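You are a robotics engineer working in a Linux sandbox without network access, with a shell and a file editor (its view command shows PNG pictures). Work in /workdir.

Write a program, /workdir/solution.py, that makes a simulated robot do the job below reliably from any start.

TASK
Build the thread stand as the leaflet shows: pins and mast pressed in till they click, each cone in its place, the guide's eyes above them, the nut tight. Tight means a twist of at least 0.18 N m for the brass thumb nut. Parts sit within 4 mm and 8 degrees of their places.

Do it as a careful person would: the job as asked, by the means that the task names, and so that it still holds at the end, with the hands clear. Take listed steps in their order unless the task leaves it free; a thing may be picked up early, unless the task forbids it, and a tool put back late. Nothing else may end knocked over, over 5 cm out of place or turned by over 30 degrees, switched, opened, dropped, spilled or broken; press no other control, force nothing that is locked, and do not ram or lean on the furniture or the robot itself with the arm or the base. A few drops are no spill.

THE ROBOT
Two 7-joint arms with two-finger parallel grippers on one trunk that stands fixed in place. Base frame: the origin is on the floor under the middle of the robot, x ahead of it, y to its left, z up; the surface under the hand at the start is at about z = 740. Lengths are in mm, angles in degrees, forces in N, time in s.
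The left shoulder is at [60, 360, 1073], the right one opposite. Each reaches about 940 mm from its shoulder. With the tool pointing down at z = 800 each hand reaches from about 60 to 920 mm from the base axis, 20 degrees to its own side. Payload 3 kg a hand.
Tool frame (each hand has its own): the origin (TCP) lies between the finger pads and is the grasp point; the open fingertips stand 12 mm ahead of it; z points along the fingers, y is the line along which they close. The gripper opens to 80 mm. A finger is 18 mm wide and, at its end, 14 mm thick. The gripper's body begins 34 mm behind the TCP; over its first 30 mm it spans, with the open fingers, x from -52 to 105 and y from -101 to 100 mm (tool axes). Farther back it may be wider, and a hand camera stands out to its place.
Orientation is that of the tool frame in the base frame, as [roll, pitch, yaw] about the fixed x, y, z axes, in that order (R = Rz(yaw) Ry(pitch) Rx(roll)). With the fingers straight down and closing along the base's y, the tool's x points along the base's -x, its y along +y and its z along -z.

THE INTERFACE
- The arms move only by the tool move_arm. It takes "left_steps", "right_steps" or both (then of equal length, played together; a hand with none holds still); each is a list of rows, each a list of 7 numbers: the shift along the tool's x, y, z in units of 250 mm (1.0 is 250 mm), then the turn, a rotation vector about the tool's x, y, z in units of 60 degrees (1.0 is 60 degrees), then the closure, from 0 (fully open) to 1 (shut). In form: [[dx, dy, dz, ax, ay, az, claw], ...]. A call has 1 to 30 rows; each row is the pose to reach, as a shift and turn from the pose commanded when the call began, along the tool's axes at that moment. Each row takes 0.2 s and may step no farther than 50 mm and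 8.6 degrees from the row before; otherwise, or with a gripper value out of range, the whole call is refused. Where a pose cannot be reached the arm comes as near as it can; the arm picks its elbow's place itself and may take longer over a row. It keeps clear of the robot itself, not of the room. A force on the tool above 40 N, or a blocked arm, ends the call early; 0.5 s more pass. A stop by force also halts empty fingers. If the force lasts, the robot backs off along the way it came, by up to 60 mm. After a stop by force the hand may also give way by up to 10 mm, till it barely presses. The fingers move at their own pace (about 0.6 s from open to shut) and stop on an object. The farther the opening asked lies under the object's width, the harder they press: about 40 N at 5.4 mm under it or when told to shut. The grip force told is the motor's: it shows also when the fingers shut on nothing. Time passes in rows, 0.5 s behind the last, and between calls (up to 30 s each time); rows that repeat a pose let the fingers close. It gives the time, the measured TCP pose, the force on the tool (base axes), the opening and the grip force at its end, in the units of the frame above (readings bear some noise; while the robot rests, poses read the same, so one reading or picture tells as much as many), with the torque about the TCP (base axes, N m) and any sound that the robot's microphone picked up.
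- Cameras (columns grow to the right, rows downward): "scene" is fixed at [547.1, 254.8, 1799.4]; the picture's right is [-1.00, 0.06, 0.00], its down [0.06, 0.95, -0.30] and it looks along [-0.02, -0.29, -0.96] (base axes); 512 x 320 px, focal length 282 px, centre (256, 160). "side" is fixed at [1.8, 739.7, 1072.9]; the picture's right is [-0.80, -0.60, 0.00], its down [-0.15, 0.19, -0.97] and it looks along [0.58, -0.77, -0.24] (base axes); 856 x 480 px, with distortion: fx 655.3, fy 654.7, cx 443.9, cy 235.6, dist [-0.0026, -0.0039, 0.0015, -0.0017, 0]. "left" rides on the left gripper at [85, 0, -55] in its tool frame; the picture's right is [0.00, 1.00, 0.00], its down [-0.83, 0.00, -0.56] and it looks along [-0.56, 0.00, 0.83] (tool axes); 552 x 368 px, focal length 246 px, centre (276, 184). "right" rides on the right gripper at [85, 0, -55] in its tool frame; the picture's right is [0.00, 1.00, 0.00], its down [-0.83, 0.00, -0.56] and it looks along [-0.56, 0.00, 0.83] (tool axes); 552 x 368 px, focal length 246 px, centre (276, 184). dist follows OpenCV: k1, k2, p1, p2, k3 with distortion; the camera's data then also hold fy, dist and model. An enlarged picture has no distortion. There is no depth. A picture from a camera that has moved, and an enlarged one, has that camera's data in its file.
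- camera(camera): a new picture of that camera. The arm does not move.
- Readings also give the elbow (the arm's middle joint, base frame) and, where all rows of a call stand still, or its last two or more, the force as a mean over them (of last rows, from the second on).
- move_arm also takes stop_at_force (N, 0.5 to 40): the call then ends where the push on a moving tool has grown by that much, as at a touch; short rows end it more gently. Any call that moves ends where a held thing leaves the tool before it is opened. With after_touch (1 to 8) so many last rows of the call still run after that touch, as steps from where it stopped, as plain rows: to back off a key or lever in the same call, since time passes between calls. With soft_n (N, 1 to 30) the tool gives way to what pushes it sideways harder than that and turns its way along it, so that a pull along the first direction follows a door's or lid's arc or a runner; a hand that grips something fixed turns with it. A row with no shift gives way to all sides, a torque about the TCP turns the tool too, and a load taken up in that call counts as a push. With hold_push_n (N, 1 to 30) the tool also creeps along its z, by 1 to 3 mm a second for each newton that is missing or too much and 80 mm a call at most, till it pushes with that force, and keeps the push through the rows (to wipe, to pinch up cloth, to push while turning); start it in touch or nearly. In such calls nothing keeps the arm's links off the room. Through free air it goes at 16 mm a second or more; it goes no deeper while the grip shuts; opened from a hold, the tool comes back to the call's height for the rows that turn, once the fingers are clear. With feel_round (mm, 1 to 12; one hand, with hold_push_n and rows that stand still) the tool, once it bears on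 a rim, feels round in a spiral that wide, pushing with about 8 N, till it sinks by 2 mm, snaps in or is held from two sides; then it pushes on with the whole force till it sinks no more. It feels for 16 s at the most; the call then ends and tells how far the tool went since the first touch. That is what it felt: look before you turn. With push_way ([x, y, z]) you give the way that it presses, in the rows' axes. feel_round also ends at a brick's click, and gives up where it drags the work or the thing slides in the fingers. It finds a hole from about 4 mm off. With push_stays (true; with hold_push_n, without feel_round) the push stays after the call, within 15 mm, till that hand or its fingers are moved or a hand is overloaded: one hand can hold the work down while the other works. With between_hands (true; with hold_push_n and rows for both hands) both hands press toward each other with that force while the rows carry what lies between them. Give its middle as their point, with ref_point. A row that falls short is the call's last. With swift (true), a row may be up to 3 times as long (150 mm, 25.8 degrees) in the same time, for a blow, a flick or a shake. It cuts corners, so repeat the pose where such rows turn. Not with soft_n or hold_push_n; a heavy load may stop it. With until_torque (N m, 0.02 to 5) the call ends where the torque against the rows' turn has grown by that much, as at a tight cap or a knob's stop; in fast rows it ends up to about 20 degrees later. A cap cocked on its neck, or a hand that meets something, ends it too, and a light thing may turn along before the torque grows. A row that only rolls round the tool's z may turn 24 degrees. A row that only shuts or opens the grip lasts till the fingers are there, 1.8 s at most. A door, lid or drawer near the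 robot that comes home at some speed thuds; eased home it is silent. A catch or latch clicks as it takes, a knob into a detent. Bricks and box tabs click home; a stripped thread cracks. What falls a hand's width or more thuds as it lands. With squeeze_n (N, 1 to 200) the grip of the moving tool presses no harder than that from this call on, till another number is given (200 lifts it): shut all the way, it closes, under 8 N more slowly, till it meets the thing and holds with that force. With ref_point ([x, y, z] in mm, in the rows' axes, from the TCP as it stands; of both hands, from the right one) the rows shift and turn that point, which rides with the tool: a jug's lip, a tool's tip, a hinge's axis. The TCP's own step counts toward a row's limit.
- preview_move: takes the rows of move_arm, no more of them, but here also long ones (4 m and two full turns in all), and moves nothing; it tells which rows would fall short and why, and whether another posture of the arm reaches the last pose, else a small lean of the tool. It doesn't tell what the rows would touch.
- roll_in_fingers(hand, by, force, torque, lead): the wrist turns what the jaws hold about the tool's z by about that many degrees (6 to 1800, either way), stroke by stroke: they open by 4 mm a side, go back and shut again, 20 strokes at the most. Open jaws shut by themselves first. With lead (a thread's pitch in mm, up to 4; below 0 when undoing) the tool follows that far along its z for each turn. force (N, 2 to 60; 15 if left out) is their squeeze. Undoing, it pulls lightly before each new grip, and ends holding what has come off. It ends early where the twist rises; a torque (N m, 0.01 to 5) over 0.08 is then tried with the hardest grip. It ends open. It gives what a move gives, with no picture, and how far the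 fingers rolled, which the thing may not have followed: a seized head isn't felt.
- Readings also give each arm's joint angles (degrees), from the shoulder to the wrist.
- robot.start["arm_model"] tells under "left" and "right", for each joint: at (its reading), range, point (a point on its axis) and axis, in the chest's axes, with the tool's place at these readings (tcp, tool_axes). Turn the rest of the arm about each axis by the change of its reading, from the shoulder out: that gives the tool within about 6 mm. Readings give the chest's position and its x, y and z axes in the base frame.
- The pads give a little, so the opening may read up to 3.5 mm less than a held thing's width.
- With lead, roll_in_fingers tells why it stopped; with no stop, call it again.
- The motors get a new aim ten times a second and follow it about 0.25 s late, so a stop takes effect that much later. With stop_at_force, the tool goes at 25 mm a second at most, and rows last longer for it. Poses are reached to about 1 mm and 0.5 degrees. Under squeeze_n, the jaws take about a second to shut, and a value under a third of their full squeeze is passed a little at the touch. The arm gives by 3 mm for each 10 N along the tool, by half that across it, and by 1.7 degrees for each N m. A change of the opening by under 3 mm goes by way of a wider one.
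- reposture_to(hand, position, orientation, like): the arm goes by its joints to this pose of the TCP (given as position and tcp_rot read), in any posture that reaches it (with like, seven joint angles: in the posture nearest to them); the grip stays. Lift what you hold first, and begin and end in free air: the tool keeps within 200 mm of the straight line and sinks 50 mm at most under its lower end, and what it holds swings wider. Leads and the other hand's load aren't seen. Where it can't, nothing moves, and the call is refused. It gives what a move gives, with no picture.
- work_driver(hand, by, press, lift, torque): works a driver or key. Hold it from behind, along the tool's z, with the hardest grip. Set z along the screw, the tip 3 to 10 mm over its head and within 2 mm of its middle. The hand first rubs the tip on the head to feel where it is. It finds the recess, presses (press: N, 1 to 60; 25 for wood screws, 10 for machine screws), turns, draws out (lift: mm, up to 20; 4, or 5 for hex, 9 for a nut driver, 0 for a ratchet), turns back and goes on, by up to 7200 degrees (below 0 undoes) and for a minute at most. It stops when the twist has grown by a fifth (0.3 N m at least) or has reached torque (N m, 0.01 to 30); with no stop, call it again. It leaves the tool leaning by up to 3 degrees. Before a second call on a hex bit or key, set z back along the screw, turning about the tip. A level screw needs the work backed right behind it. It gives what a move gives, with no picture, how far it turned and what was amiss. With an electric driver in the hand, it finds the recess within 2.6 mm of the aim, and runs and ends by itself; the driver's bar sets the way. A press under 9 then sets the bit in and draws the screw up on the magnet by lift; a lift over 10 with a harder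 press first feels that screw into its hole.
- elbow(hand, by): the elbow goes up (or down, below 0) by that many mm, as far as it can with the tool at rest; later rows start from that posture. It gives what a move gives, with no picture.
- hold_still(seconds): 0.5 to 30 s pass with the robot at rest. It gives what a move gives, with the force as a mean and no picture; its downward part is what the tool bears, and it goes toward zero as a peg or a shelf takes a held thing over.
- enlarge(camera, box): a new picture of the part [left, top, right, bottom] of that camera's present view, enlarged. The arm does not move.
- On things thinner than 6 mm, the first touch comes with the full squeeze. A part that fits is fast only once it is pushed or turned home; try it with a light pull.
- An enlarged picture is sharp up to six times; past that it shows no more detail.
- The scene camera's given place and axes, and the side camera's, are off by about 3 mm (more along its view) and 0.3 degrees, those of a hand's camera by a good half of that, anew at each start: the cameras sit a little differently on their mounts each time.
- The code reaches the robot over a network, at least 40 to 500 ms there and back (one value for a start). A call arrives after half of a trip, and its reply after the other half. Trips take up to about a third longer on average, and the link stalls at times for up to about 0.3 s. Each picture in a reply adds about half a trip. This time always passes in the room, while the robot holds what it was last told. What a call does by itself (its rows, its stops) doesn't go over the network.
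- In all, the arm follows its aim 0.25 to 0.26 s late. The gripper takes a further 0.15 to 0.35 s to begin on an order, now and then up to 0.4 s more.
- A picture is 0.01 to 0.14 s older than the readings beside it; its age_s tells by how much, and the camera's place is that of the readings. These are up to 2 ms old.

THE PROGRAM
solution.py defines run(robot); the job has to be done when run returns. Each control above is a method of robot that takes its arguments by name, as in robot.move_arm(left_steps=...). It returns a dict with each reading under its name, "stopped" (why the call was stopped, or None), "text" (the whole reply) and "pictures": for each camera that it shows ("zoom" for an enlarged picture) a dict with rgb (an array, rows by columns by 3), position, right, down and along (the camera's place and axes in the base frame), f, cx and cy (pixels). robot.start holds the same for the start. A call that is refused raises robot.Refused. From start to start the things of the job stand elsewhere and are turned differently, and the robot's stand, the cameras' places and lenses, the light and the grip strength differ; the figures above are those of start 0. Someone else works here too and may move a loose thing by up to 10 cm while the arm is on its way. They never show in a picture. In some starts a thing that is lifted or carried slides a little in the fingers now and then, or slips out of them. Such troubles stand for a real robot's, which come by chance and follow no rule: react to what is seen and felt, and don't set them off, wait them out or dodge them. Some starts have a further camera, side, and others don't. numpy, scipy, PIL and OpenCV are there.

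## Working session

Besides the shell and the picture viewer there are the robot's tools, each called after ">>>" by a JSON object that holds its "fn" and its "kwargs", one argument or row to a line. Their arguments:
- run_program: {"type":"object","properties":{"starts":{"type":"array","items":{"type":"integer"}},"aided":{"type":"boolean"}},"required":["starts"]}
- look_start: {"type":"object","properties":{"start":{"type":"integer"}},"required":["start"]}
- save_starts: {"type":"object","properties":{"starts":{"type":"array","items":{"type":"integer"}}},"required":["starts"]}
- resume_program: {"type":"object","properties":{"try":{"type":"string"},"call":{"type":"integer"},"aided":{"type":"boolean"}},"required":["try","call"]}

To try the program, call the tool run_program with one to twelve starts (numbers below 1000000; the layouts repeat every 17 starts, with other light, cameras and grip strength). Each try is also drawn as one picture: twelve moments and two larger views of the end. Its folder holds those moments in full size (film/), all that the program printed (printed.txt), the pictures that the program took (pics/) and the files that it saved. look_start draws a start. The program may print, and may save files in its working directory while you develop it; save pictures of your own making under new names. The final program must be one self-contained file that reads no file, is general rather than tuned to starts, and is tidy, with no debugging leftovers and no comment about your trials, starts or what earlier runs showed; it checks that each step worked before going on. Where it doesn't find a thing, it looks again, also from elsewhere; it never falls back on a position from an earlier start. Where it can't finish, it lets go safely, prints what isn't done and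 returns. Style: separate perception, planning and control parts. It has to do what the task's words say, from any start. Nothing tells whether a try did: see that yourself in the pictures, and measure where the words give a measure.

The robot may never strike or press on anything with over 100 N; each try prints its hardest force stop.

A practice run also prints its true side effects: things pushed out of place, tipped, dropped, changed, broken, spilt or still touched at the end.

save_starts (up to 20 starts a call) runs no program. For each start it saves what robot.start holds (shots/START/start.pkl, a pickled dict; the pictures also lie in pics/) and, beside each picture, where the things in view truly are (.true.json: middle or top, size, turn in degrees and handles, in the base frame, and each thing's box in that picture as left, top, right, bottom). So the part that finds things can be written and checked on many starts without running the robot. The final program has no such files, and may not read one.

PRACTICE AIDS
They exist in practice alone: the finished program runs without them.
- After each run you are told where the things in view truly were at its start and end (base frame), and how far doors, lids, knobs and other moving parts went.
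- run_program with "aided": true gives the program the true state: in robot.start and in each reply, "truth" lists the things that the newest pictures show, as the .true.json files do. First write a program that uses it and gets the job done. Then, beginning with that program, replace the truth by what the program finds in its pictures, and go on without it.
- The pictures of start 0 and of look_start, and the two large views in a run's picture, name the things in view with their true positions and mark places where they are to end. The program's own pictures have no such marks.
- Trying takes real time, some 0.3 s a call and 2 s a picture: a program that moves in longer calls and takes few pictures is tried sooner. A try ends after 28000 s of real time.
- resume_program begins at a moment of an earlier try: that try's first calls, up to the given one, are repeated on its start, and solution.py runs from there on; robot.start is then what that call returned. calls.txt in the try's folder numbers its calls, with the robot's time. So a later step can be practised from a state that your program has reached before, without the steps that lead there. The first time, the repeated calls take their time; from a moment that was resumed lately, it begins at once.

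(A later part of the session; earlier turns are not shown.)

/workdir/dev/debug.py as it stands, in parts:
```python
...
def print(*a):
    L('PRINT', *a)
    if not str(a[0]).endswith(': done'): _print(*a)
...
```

>>> {"fn": "run_program", "kwargs": {
  "starts": [220,225,226,227]
}}

```text
start 220: the program ran to its end; ended at 1259 s after 543 calls; force stops 0; side effects: none; picture: runs/043_start220/film.png
truly, at the start (base frame, mm): thread stand base middle [573.0, 100.0, 771.0], turned -90.0 degrees; grey cone disc middle [514.0, 529.0, 744.0], turned 107.0 degrees; white cone insert middle [404.0, -134.0, 768.0], turned -161.0 degrees; red thread cone middle [479.0, -337.0, 791.0], turned 11.0 degrees; grey cone disc middle [453.0, 237.0, 753.0], turned 144.0 degrees; white cone insert middle [358.0, -199.0, 768.0], turned -130.0 degrees; yellow thread cone middle [693.0, 12.0, 800.0], turned 178.0 degrees; grey cone disc middle [466.0, 349.0, 753.0], turned -75.0 degrees; white cone insert middle [728.0, -69.0, 753.0], turned -75.0 degrees; blue thread cone middle [787.0, -175.0, 763.0], turned 103.0 degrees; thread guide middle [388.0, 82.0, 754.0], turned 33.0 degrees; steel spool pin middle [648.0, 410.0, 804.0], turned -90.0 degrees; steel spool pin middle [648.0, 370.0, 804.0], turned -90.0 degrees; steel spool pin middle [648.0, 330.0, 804.0], turned -90.0 degrees; square mast middle [378.0, 294.0, 769.0], turned 119.0 degrees; brass thumb nut middle [527.0, -133.0, 756.0], turned 85.0 degrees
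truly, at the end (base frame, mm): thread stand base middle [573.0, 100.0, 771.0], turned -90.0 degrees; grey cone disc middle [551.0, 19.0, 783.0], turned -73.0 degrees; white cone insert middle [551.0, 181.0, 806.0], turned 153.0 degrees; red thread cone middle [550.0, 181.0, 838.0], turned -19.0 degrees; grey cone disc middle [552.0, 181.0, 783.0], turned 92.0 degrees; white cone insert middle [551.0, 99.0, 806.0], turned 36.0 degrees; yellow thread cone middle [550.0, 100.0, 838.0], turned -151.0 degrees; grey cone disc middle [552.0, 100.0, 783.0], turned -105.0 degrees; white cone insert middle [552.0, 20.0, 806.0], turned -43.0 degrees; blue thread cone middle [552.0, 21.0, 838.0], turned 149.0 degrees; thread guide middle [585.0, 100.0, 1032.0], turned -90.0 degrees; steel spool pin middle [552.0, 20.0, 817.0], turned -150.0 degrees; steel spool pin middle [551.0, 100.0, 817.0], turned 151.0 degrees; steel spool pin middle [551.0, 181.0, 817.0], turned -180.0 degrees; square mast middle [615.0, 100.0, 908.0], turned 91.0 degrees; brass thumb nut middle [615.0, 100.0, 1044.0], turned 32.0 degrees
left pin: done
middle pin: done
right pin: done
left disc: done
middle disc: done
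right disc: done
left insert: done
middle insert: done
right insert: done
red cone: done
yellow cone: done
blue cone: done
mast: done
guide: done
nut: done
The thread stand is built.

start 225: the program ran to its end; ended at 1193 s after 513 calls; force stops 0; side effects: none; picture: runs/043_start225/film.png
truly, at the start (base frame, mm): thread stand base middle [523.0, 100.0, 771.0], turned -90.0 degrees; grey cone disc middle [417.0, 289.0, 753.0], turned 32.0 degrees; white cone insert middle [259.0, 68.0, 763.0], turned 61.0 degrees; red thread cone middle [416.0, -170.0, 800.0], turned -105.0 degrees; grey cone disc middle [580.0, 547.0, 744.0], turned -140.0 degrees; white cone insert middle [657.0, -276.0, 763.0], turned -89.0 degrees; yellow thread cone middle [639.0, -29.0, 800.0], turned -74.0 degrees; grey cone disc middle [376.0, 469.0, 751.0], turned 47.0 degrees; white cone insert middle [379.0, -276.0, 763.0], turned 78.0 degrees; blue thread cone middle [497.0, -114.0, 800.0], turned 9.0 degrees; thread guide middle [362.0, 35.0, 754.0], turned -90.0 degrees; steel spool pin middle [598.0, 410.0, 804.0], turned -90.0 degrees; steel spool pin middle [598.0, 370.0, 804.0], turned -90.0 degrees; steel spool pin middle [598.0, 330.0, 804.0], turned -90.0 degrees; square mast middle [328.0, 294.0, 769.0], turned 118.0 degrees; brass thumb nut middle [271.0, 148.0, 752.0], turned 103.0 degrees
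truly, at the end (base frame, mm): thread stand base middle [523.0, 100.0, 771.0], turned -90.0 degrees; grey cone disc middle [501.0, 181.0, 783.0], turned 0.0 degrees; white cone insert middle [501.0, 181.0, 806.0], turned 86.0 degrees; red thread cone middle [502.0, 180.0, 838.0], turned 179.0 degrees; grey cone disc middle [501.0, 100.0, 783.0], turned 73.0 degrees; yellow thread cone middle [501.0, 99.0, 838.0], turned -44.0 degrees; grey cone disc middle [502.0, 20.0, 783.0], turned -161.0 degrees; white cone insert middle [502.0, 20.0, 806.0], turned 47.0 degrees; blue thread cone middle [503.0, 20.0, 838.0], turned 39.0 degrees; thread guide middle [535.0, 100.0, 1032.0], turned -90.0 degrees; steel spool pin middle [502.0, 20.0, 817.0], turned -150.0 degrees; steel spool pin middle [501.0, 100.0, 817.0], turned 150.0 degrees; steel spool pin middle [501.0, 180.0, 817.0], turned 180.0 degrees; square mast middle [565.0, 100.0, 908.0], turned 90.0 degrees; brass thumb nut middle [565.0, 100.0, 1044.0], turned -95.0 degrees; mast rest middle [328.0, 300.0, 756.0], turned -90.0 degrees
left pin: done
middle pin: done
right pin: done
left disc: done
middle disc: done
right disc: done
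left insert: done
middle insert: done
right insert: done
red cone: done
yellow cone: done
blue cone: done
mast: done
guide: done
nut: done
The thread stand is built.

start 226: the program ran to its end; ended at 1084 s after 496 calls; force stops 0; side effects: none; picture: runs/043_start226/film.png
truly, at the start (base frame, mm): thread stand base middle [573.0, 0.0, 771.0], turned -90.0 degrees; grey cone disc middle [837.0, 245.0, 744.0], turned -132.0 degrees; white cone insert middle [623.0, -354.0, 768.0], turned 173.0 degrees; red thread cone middle [686.0, -116.0, 800.0], turned 73.0 degrees; grey cone disc middle [657.0, 393.0, 744.0], turned 9.0 degrees; white cone insert middle [472.0, 92.0, 768.0], turned -55.0 degrees; yellow thread cone middle [474.0, -243.0, 800.0], turned 78.0 degrees; grey cone disc middle [714.0, 157.0, 750.0], turned -74.0 degrees; white cone insert middle [565.0, -180.0, 768.0], turned 5.0 degrees; blue thread cone middle [793.0, -311.0, 763.0], turned 103.0 degrees; thread guide middle [380.0, -108.0, 754.0], turned 35.0 degrees; steel spool pin middle [648.0, 310.0, 804.0], turned -90.0 degrees; steel spool pin middle [648.0, 270.0, 804.0], turned -90.0 degrees; steel spool pin middle [648.0, 230.0, 804.0], turned -90.0 degrees; square mast middle [378.0, 194.0, 769.0], turned 119.0 degrees; brass thumb nut middle [508.0, -432.0, 747.0], turned 83.0 degrees
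truly, at the end (base frame, mm): thread stand base middle [573.0, 0.0, 771.0], turned -90.0 degrees; grey cone disc middle [551.0, 80.0, 783.0], turned 166.0 degrees; white cone insert middle [552.0, -79.0, 806.0], turned -141.0 degrees; red thread cone middle [551.0, 79.0, 838.0], turned 88.0 degrees; grey cone disc middle [551.0, 1.0, 783.0], turned -97.0 degrees; white cone insert middle [551.0, 80.0, 806.0], turned 4.0 degrees; yellow thread cone middle [551.0, 0.0, 838.0], turned 17.0 degrees; grey cone disc middle [552.0, -80.0, 783.0], turned -61.0 degrees; white cone insert middle [552.0, 0.0, 806.0], turned -25.0 degrees; blue thread cone middle [552.0, -78.0, 838.0], turned 90.0 degrees; thread guide middle [585.0, 0.0, 1032.0], turned -90.0 degrees; steel spool pin middle [551.0, -80.0, 817.0], turned -166.0 degrees; steel spool pin middle [552.0, 0.0, 817.0], turned 150.0 degrees; steel spool pin middle [551.0, 80.0, 817.0], turned -135.0 degrees; square mast middle [615.0, 0.0, 908.0], turned 91.0 degrees; brass thumb nut middle [615.0, 0.0, 1044.0], turned 77.0 degrees
left pin: done
middle pin: done
right pin: done
left disc: done
middle disc: done
right disc: done
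left insert: done
middle insert: done
right insert: done
red cone: done
yellow cone: done
blue cone: done
mast: done
guide: done
nut: done
The thread stand is built.

start 227: the program ran to its end; ended at 1048 s after 477 calls; force stops 0; side effects: none; picture: runs/043_start227/film.png
truly, at the start (base frame, mm): thread stand base middle [612.0, 77.0, 771.0], turned 106.0 degrees; grey cone disc middle [597.0, 489.0, 744.0], turned 127.0 degrees; white cone insert middle [523.0, -121.0, 768.0], turned -45.0 degrees; red thread cone middle [335.0, -237.0, 800.0], turned 176.0 degrees; grey cone disc middle [727.0, 357.0, 744.0], turned 0.0 degrees; white cone insert middle [527.0, -332.0, 759.0], turned -75.0 degrees; yellow thread cone middle [638.0, -110.0, 800.0], turned -90.0 degrees; grey cone disc middle [762.0, 464.0, 744.0], turned 75.0 degrees; white cone insert middle [440.0, -136.0, 768.0], turned -74.0 degrees; blue thread cone middle [662.0, -212.0, 800.0], turned -54.0 degrees; thread guide middle [412.0, 35.0, 754.0], turned -90.0 degrees; steel spool pin middle [648.0, 410.0, 804.0], turned -90.0 degrees; steel spool pin middle [648.0, 370.0, 804.0], turned -90.0 degrees; steel spool pin middle [648.0, 330.0, 804.0], turned -90.0 degrees; square mast middle [378.0, 294.0, 769.0], turned 125.0 degrees; brass thumb nut middle [332.0, -61.0, 756.0], turned 111.0 degrees
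truly, at the end (base frame, mm): thread stand base middle [612.0, 77.0, 771.0], turned 106.0 degrees; grey cone disc middle [634.0, 83.0, 783.0], turned -156.0 degrees; white cone insert middle [657.0, 7.0, 806.0], turned 2.0 degrees; red thread cone middle [656.0, 6.0, 838.0], turned 70.0 degrees; grey cone disc middle [656.0, 6.0, 783.0], turned 135.0 degrees; white cone insert middle [612.0, 160.0, 806.0], turned 135.0 degrees; yellow thread cone middle [633.0, 84.0, 838.0], turned -73.0 degrees; grey cone disc middle [611.0, 160.0, 783.0], turned -104.0 degrees; white cone insert middle [633.0, 83.0, 806.0], turned -162.0 degrees; blue thread cone middle [611.0, 161.0, 838.0], turned 8.0 degrees; thread guide middle [601.0, 74.0, 1032.0], turned 107.0 degrees; steel spool pin middle [612.0, 160.0, 818.0], turned -150.0 degrees; steel spool pin middle [633.0, 83.0, 817.0], turned 167.0 degrees; steel spool pin middle [657.0, 7.0, 818.0], turned -178.0 degrees; square mast middle [572.0, 65.0, 908.0], turned 107.0 degrees; brass thumb nut middle [572.0, 65.0, 1044.0], turned -114.0 degrees
left pin: done
middle pin: done
right pin: done
left disc: done
middle disc: done
right disc: done
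left insert: done
middle insert: done
right insert: done
red cone: done
yellow cone: done
blue cone: done
mast: done
guide: done
nut: done
The thread stand is built.
```

```bash
cd /workdir; python3 - <<'EOF'
import cv2,glob,numpy as np
rows=[]
for r in ('043_start225','042_start218'):
    fs=sorted(glob.glob(f'/workdir/runs/{r}/film/*.png')); print([f.split('/')[-1] for f in fs])
    rows.append(np.hstack([cv2.resize(cv2.imread(fs[k]),(520,325)) for k in (7,8,11)]))
cv2.imwrite('/workdir/pics/check_inserts.png',np.vstack(rows))
EOF
```

```text
['00_0s.png', '01_35s.png', '02_64s.png', '03_149s.png', '04_210s.png', '05_267s.png', '06_367s.png', '07_463s.png', '08_635s.png', '09_884s.png', '10_984s.png', '11_1193s.png']
['00_0s.png', '01_40s.png', '02_65s.png', '03_141s.png', '04_183s.png', '05_258s.png', '06_324s.png', '07_449s.png', '08_554s.png', '09_766s.png', '10_948s.png', '11_1069s.png']
```

View /workdir/pics/check_inserts.png

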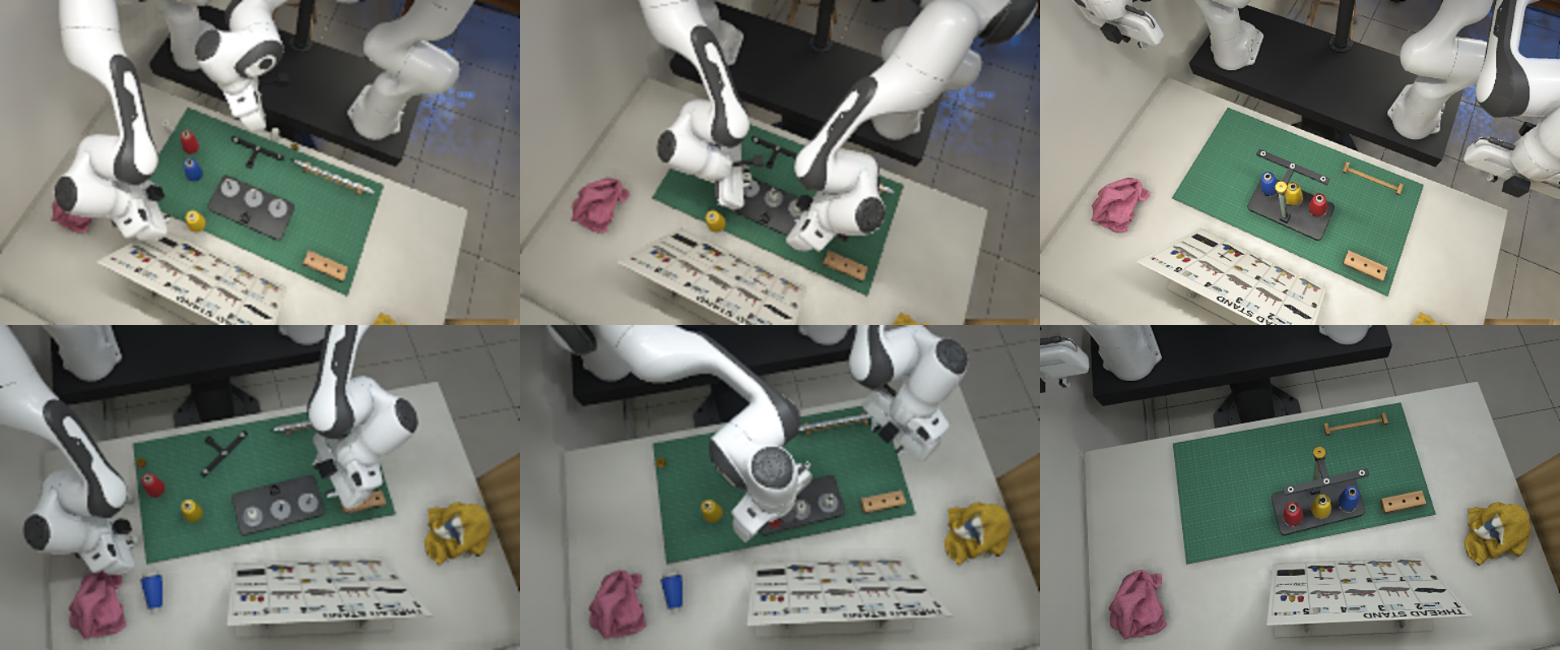

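>>> {"fn": "run_program", "kwargs": {
  "starts": [231,232,233]
}}

```text
start 231: the program ran to its end; ended at 3763 s after 1660 calls; force stops 0; side effects: none; picture: runs/044_start231/film.png
truly, at the start (base frame, mm): thread stand base middle [673.0, 100.0, 771.0], turned -90.0 degrees; grey cone disc middle [822.0, 387.0, 749.0], turned -51.0 degrees; white cone insert middle [544.0, -122.0, 768.0], turned -105.0 degrees; red thread cone middle [640.0, -108.0, 800.0], turned -100.0 degrees; grey cone disc middle [793.0, 44.0, 753.0], turned -136.0 degrees; white cone insert middle [817.0, -101.0, 763.0], turned 148.0 degrees; yellow thread cone middle [506.0, -285.0, 791.0], turned -71.0 degrees; grey cone disc middle [485.0, 462.0, 752.0], turned -158.0 degrees; white cone insert middle [834.0, -193.0, 759.0], turned -84.0 degrees; blue thread cone middle [733.0, -76.0, 800.0], turned 91.0 degrees; thread guide middle [514.0, 46.0, 754.0], turned 87.0 degrees; steel spool pin middle [748.0, 410.0, 804.0], turned -90.0 degrees; steel spool pin middle [748.0, 370.0, 804.0], turned -90.0 degrees; steel spool pin middle [748.0, 330.0, 804.0], turned -90.0 degrees; square mast middle [478.0, 294.0, 769.0], turned 120.0 degrees; brass thumb nut middle [422.0, -51.0, 752.0], turned -87.0 degrees
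truly, at the end (base frame, mm): thread stand base middle [690.0, 102.0, 771.0], turned -92.0 degrees; grey cone disc middle [668.0, 103.0, 783.0], turned -68.0 degrees; white cone insert middle [671.0, 183.0, 806.0], turned -123.0 degrees; red thread cone middle [670.0, 182.0, 838.0], turned -131.0 degrees; grey cone disc middle [671.0, 182.0, 783.0], turned 74.0 degrees; white cone insert middle [666.0, 22.0, 806.0], turned 178.0 degrees; yellow thread cone middle [668.0, 103.0, 838.0], turned -149.0 degrees; grey cone disc middle [666.0, 22.0, 783.0], turned 128.0 degrees; white cone insert middle [669.0, 103.0, 806.0], turned -56.0 degrees; blue thread cone middle [666.0, 22.0, 838.0], turned 119.0 degrees; thread guide middle [702.0, 102.0, 1032.0], turned -92.0 degrees; steel spool pin middle [666.0, 23.0, 817.0], turned -152.0 degrees; steel spool pin middle [668.0, 103.0, 818.0], turned 148.0 degrees; steel spool pin middle [671.0, 183.0, 817.0], turned 178.0 degrees; square mast middle [732.0, 101.0, 908.0], turned -91.0 degrees; brass thumb nut middle [732.0, 101.0, 1044.0], turned -152.0 degrees
left pin: done
middle pin: done
right pin: done
left disc: done
middle disc: done
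right disc: done
left insert: done
middle insert: done
right insert: done
red cone: done
yellow cone: done
blue cone: done
mast: done
guide: done
the nut has left the fingers over its seat
the nut is not where it was; trying again
looking for the nut
there is no way to take the nut; trying again
looking for the nut
there is no way to take the nut; trying again
there is no way to take the nut; trying again
looking for the nut
looking for the nut
looking for the nut
there is no way to take the nut; trying again
looking for the nut
there is no way to take the nut; trying again
looking for the nut
there is no way to take the nut; trying again
looking for the nut
there is no way to take the nut; trying again
looking for the nut
looking for the nut
looking for the nut
looking for the nut
there is no way to take the nut; trying again
looking for the nut
Giving up: Trouble('there is no way to take the nut')
Not done: nut.

start 232: the program ran to its end; ended at 1009 s after 465 calls; force stops 0; side effects: none; picture: runs/044_start232/film.png
truly, at the start (base frame, mm): thread stand base middle [504.0, 66.0, 771.0], turned -83.0 degrees; grey cone disc middle [594.0, 523.0, 744.0], turned -22.0 degrees; white cone insert middle [693.0, -200.0, 759.0], turned -30.0 degrees; red thread cone middle [493.0, -300.0, 791.0], turned 167.0 degrees; grey cone disc middle [740.0, 390.0, 744.0], turned 123.0 degrees; white cone insert middle [627.0, 25.0, 768.0], turned -25.0 degrees; yellow thread cone middle [521.0, -121.0, 800.0], turned -11.0 degrees; grey cone disc middle [493.0, 418.0, 753.0], turned -147.0 degrees; white cone insert middle [303.0, -207.0, 768.0], turned 142.0 degrees; blue thread cone middle [592.0, -258.0, 800.0], turned -73.0 degrees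; thread guide middle [362.0, 35.0, 754.0], turned -90.0 degrees; steel spool pin middle [598.0, 410.0, 804.0], turned -90.0 degrees; steel spool pin middle [598.0, 370.0, 804.0], turned -90.0 degrees; steel spool pin middle [598.0, 330.0, 804.0], turned -90.0 degrees; square mast middle [328.0, 294.0, 769.0], turned 112.0 degrees; brass thumb nut middle [398.0, -267.0, 752.0], turned 111.0 degrees
truly, at the end (base frame, mm): thread stand base middle [504.0, 66.0, 771.0], turned -83.0 degrees; grey cone disc middle [491.0, -16.0, 783.0], turned 23.0 degrees; white cone insert middle [483.0, 63.0, 806.0], turned 23.0 degrees; red thread cone middle [473.0, 143.0, 838.0], turned 159.0 degrees; grey cone disc middle [482.0, 63.0, 783.0], turned 39.0 degrees; white cone insert middle [473.0, 143.0, 806.0], turned -2.0 degrees; yellow thread cone middle [482.0, 63.0, 838.0], turned -19.0 degrees; grey cone disc middle [473.0, 144.0, 783.0], turned 126.0 degrees; white cone insert middle [492.0, -17.0, 806.0], turned -93.0 degrees; blue thread cone middle [493.0, -17.0, 838.0], turned -37.0 degrees; thread guide middle [516.0, 68.0, 1032.0], turned -84.0 degrees; steel spool pin middle [491.0, -17.0, 817.0], turned -160.0 degrees; steel spool pin middle [483.0, 63.0, 817.0], turned 156.0 degrees; steel spool pin middle [473.0, 143.0, 817.0], turned -173.0 degrees; square mast middle [546.0, 71.0, 908.0], turned 96.0 degrees; brass thumb nut middle [546.0, 71.0, 1044.0], turned 137.0 degrees
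left pin: done
middle pin: done
right pin: done
left disc: done
middle disc: done
right disc: done
left insert: done
middle insert: done
right insert: done
red cone: done
yellow cone: done
blue cone: done
mast: done
guide: done
nut: done
The thread stand is built.

start 233: the program ran to its end; ended at 1137 s after 504 calls; force stops 0; side effects: none; picture: runs/044_start233/film.png
truly, at the start (base frame, mm): thread stand base middle [519.0, 109.0, 771.0], turned -89.0 degrees; grey cone disc middle [447.0, 359.0, 753.0], turned -114.0 degrees; white cone insert middle [661.0, 19.0, 763.0], turned -157.0 degrees; red thread cone middle [529.0, -330.0, 791.0], turned -144.0 degrees; grey cone disc middle [396.0, 476.0, 751.0], turned -101.0 degrees; white cone insert middle [395.0, -304.0, 759.0], turned 125.0 degrees; yellow thread cone middle [714.0, -230.0, 791.0], turned -179.0 degrees; grey cone disc middle [674.0, 453.0, 744.0], turned -36.0 degrees; white cone insert middle [651.0, -285.0, 759.0], turned -102.0 degrees; blue thread cone middle [707.0, 98.0, 775.0], turned -83.0 degrees; thread guide middle [318.0, 34.0, 754.0], turned 153.0 degrees; steel spool pin middle [589.0, 420.0, 804.0], turned -89.0 degrees; steel spool pin middle [590.0, 380.0, 804.0], turned -89.0 degrees; steel spool pin middle [590.0, 340.0, 804.0], turned -89.0 degrees; square mast middle [321.0, 300.0, 769.0], turned 119.0 degrees; brass thumb nut middle [513.0, -134.0, 756.0], turned 153.0 degrees
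truly, at the end (base frame, mm): thread stand base middle [519.0, 109.0, 771.0], turned -89.0 degrees; grey cone disc middle [495.0, 188.0, 783.0], turned -119.0 degrees; white cone insert middle [499.0, 28.0, 806.0], turned -69.0 degrees; red thread cone middle [496.0, 188.0, 838.0], turned 171.0 degrees; grey cone disc middle [498.0, 28.0, 783.0], turned 120.0 degrees; white cone insert middle [497.0, 108.0, 806.0], turned -144.0 degrees; yellow thread cone middle [496.0, 107.0, 838.0], turned -149.0 degrees; grey cone disc middle [498.0, 108.0, 783.0], turned -155.0 degrees; white cone insert middle [496.0, 188.0, 806.0], turned -117.0 degrees; blue thread cone middle [499.0, 28.0, 838.0], turned -106.0 degrees; thread guide middle [531.0, 109.0, 1032.0], turned -89.0 degrees; steel spool pin middle [499.0, 28.0, 818.0], turned -167.0 degrees; steel spool pin middle [497.0, 108.0, 817.0], turned 151.0 degrees; steel spool pin middle [495.0, 188.0, 817.0], turned -179.0 degrees; square mast middle [561.0, 109.0, 908.0], turned 91.0 degrees; brass thumb nut middle [561.0, 109.0, 1044.0], turned 101.0 degrees
left pin: done
middle pin: done
right pin: done
left disc: done
middle disc: done
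right disc: done
left insert: done
middle insert: done
right insert: done
red cone: done
yellow cone: done
the blue cone slipped out of the fingers; trying again
blue cone: done
mast: done
guide: done
nut: done
The thread stand is built.
```

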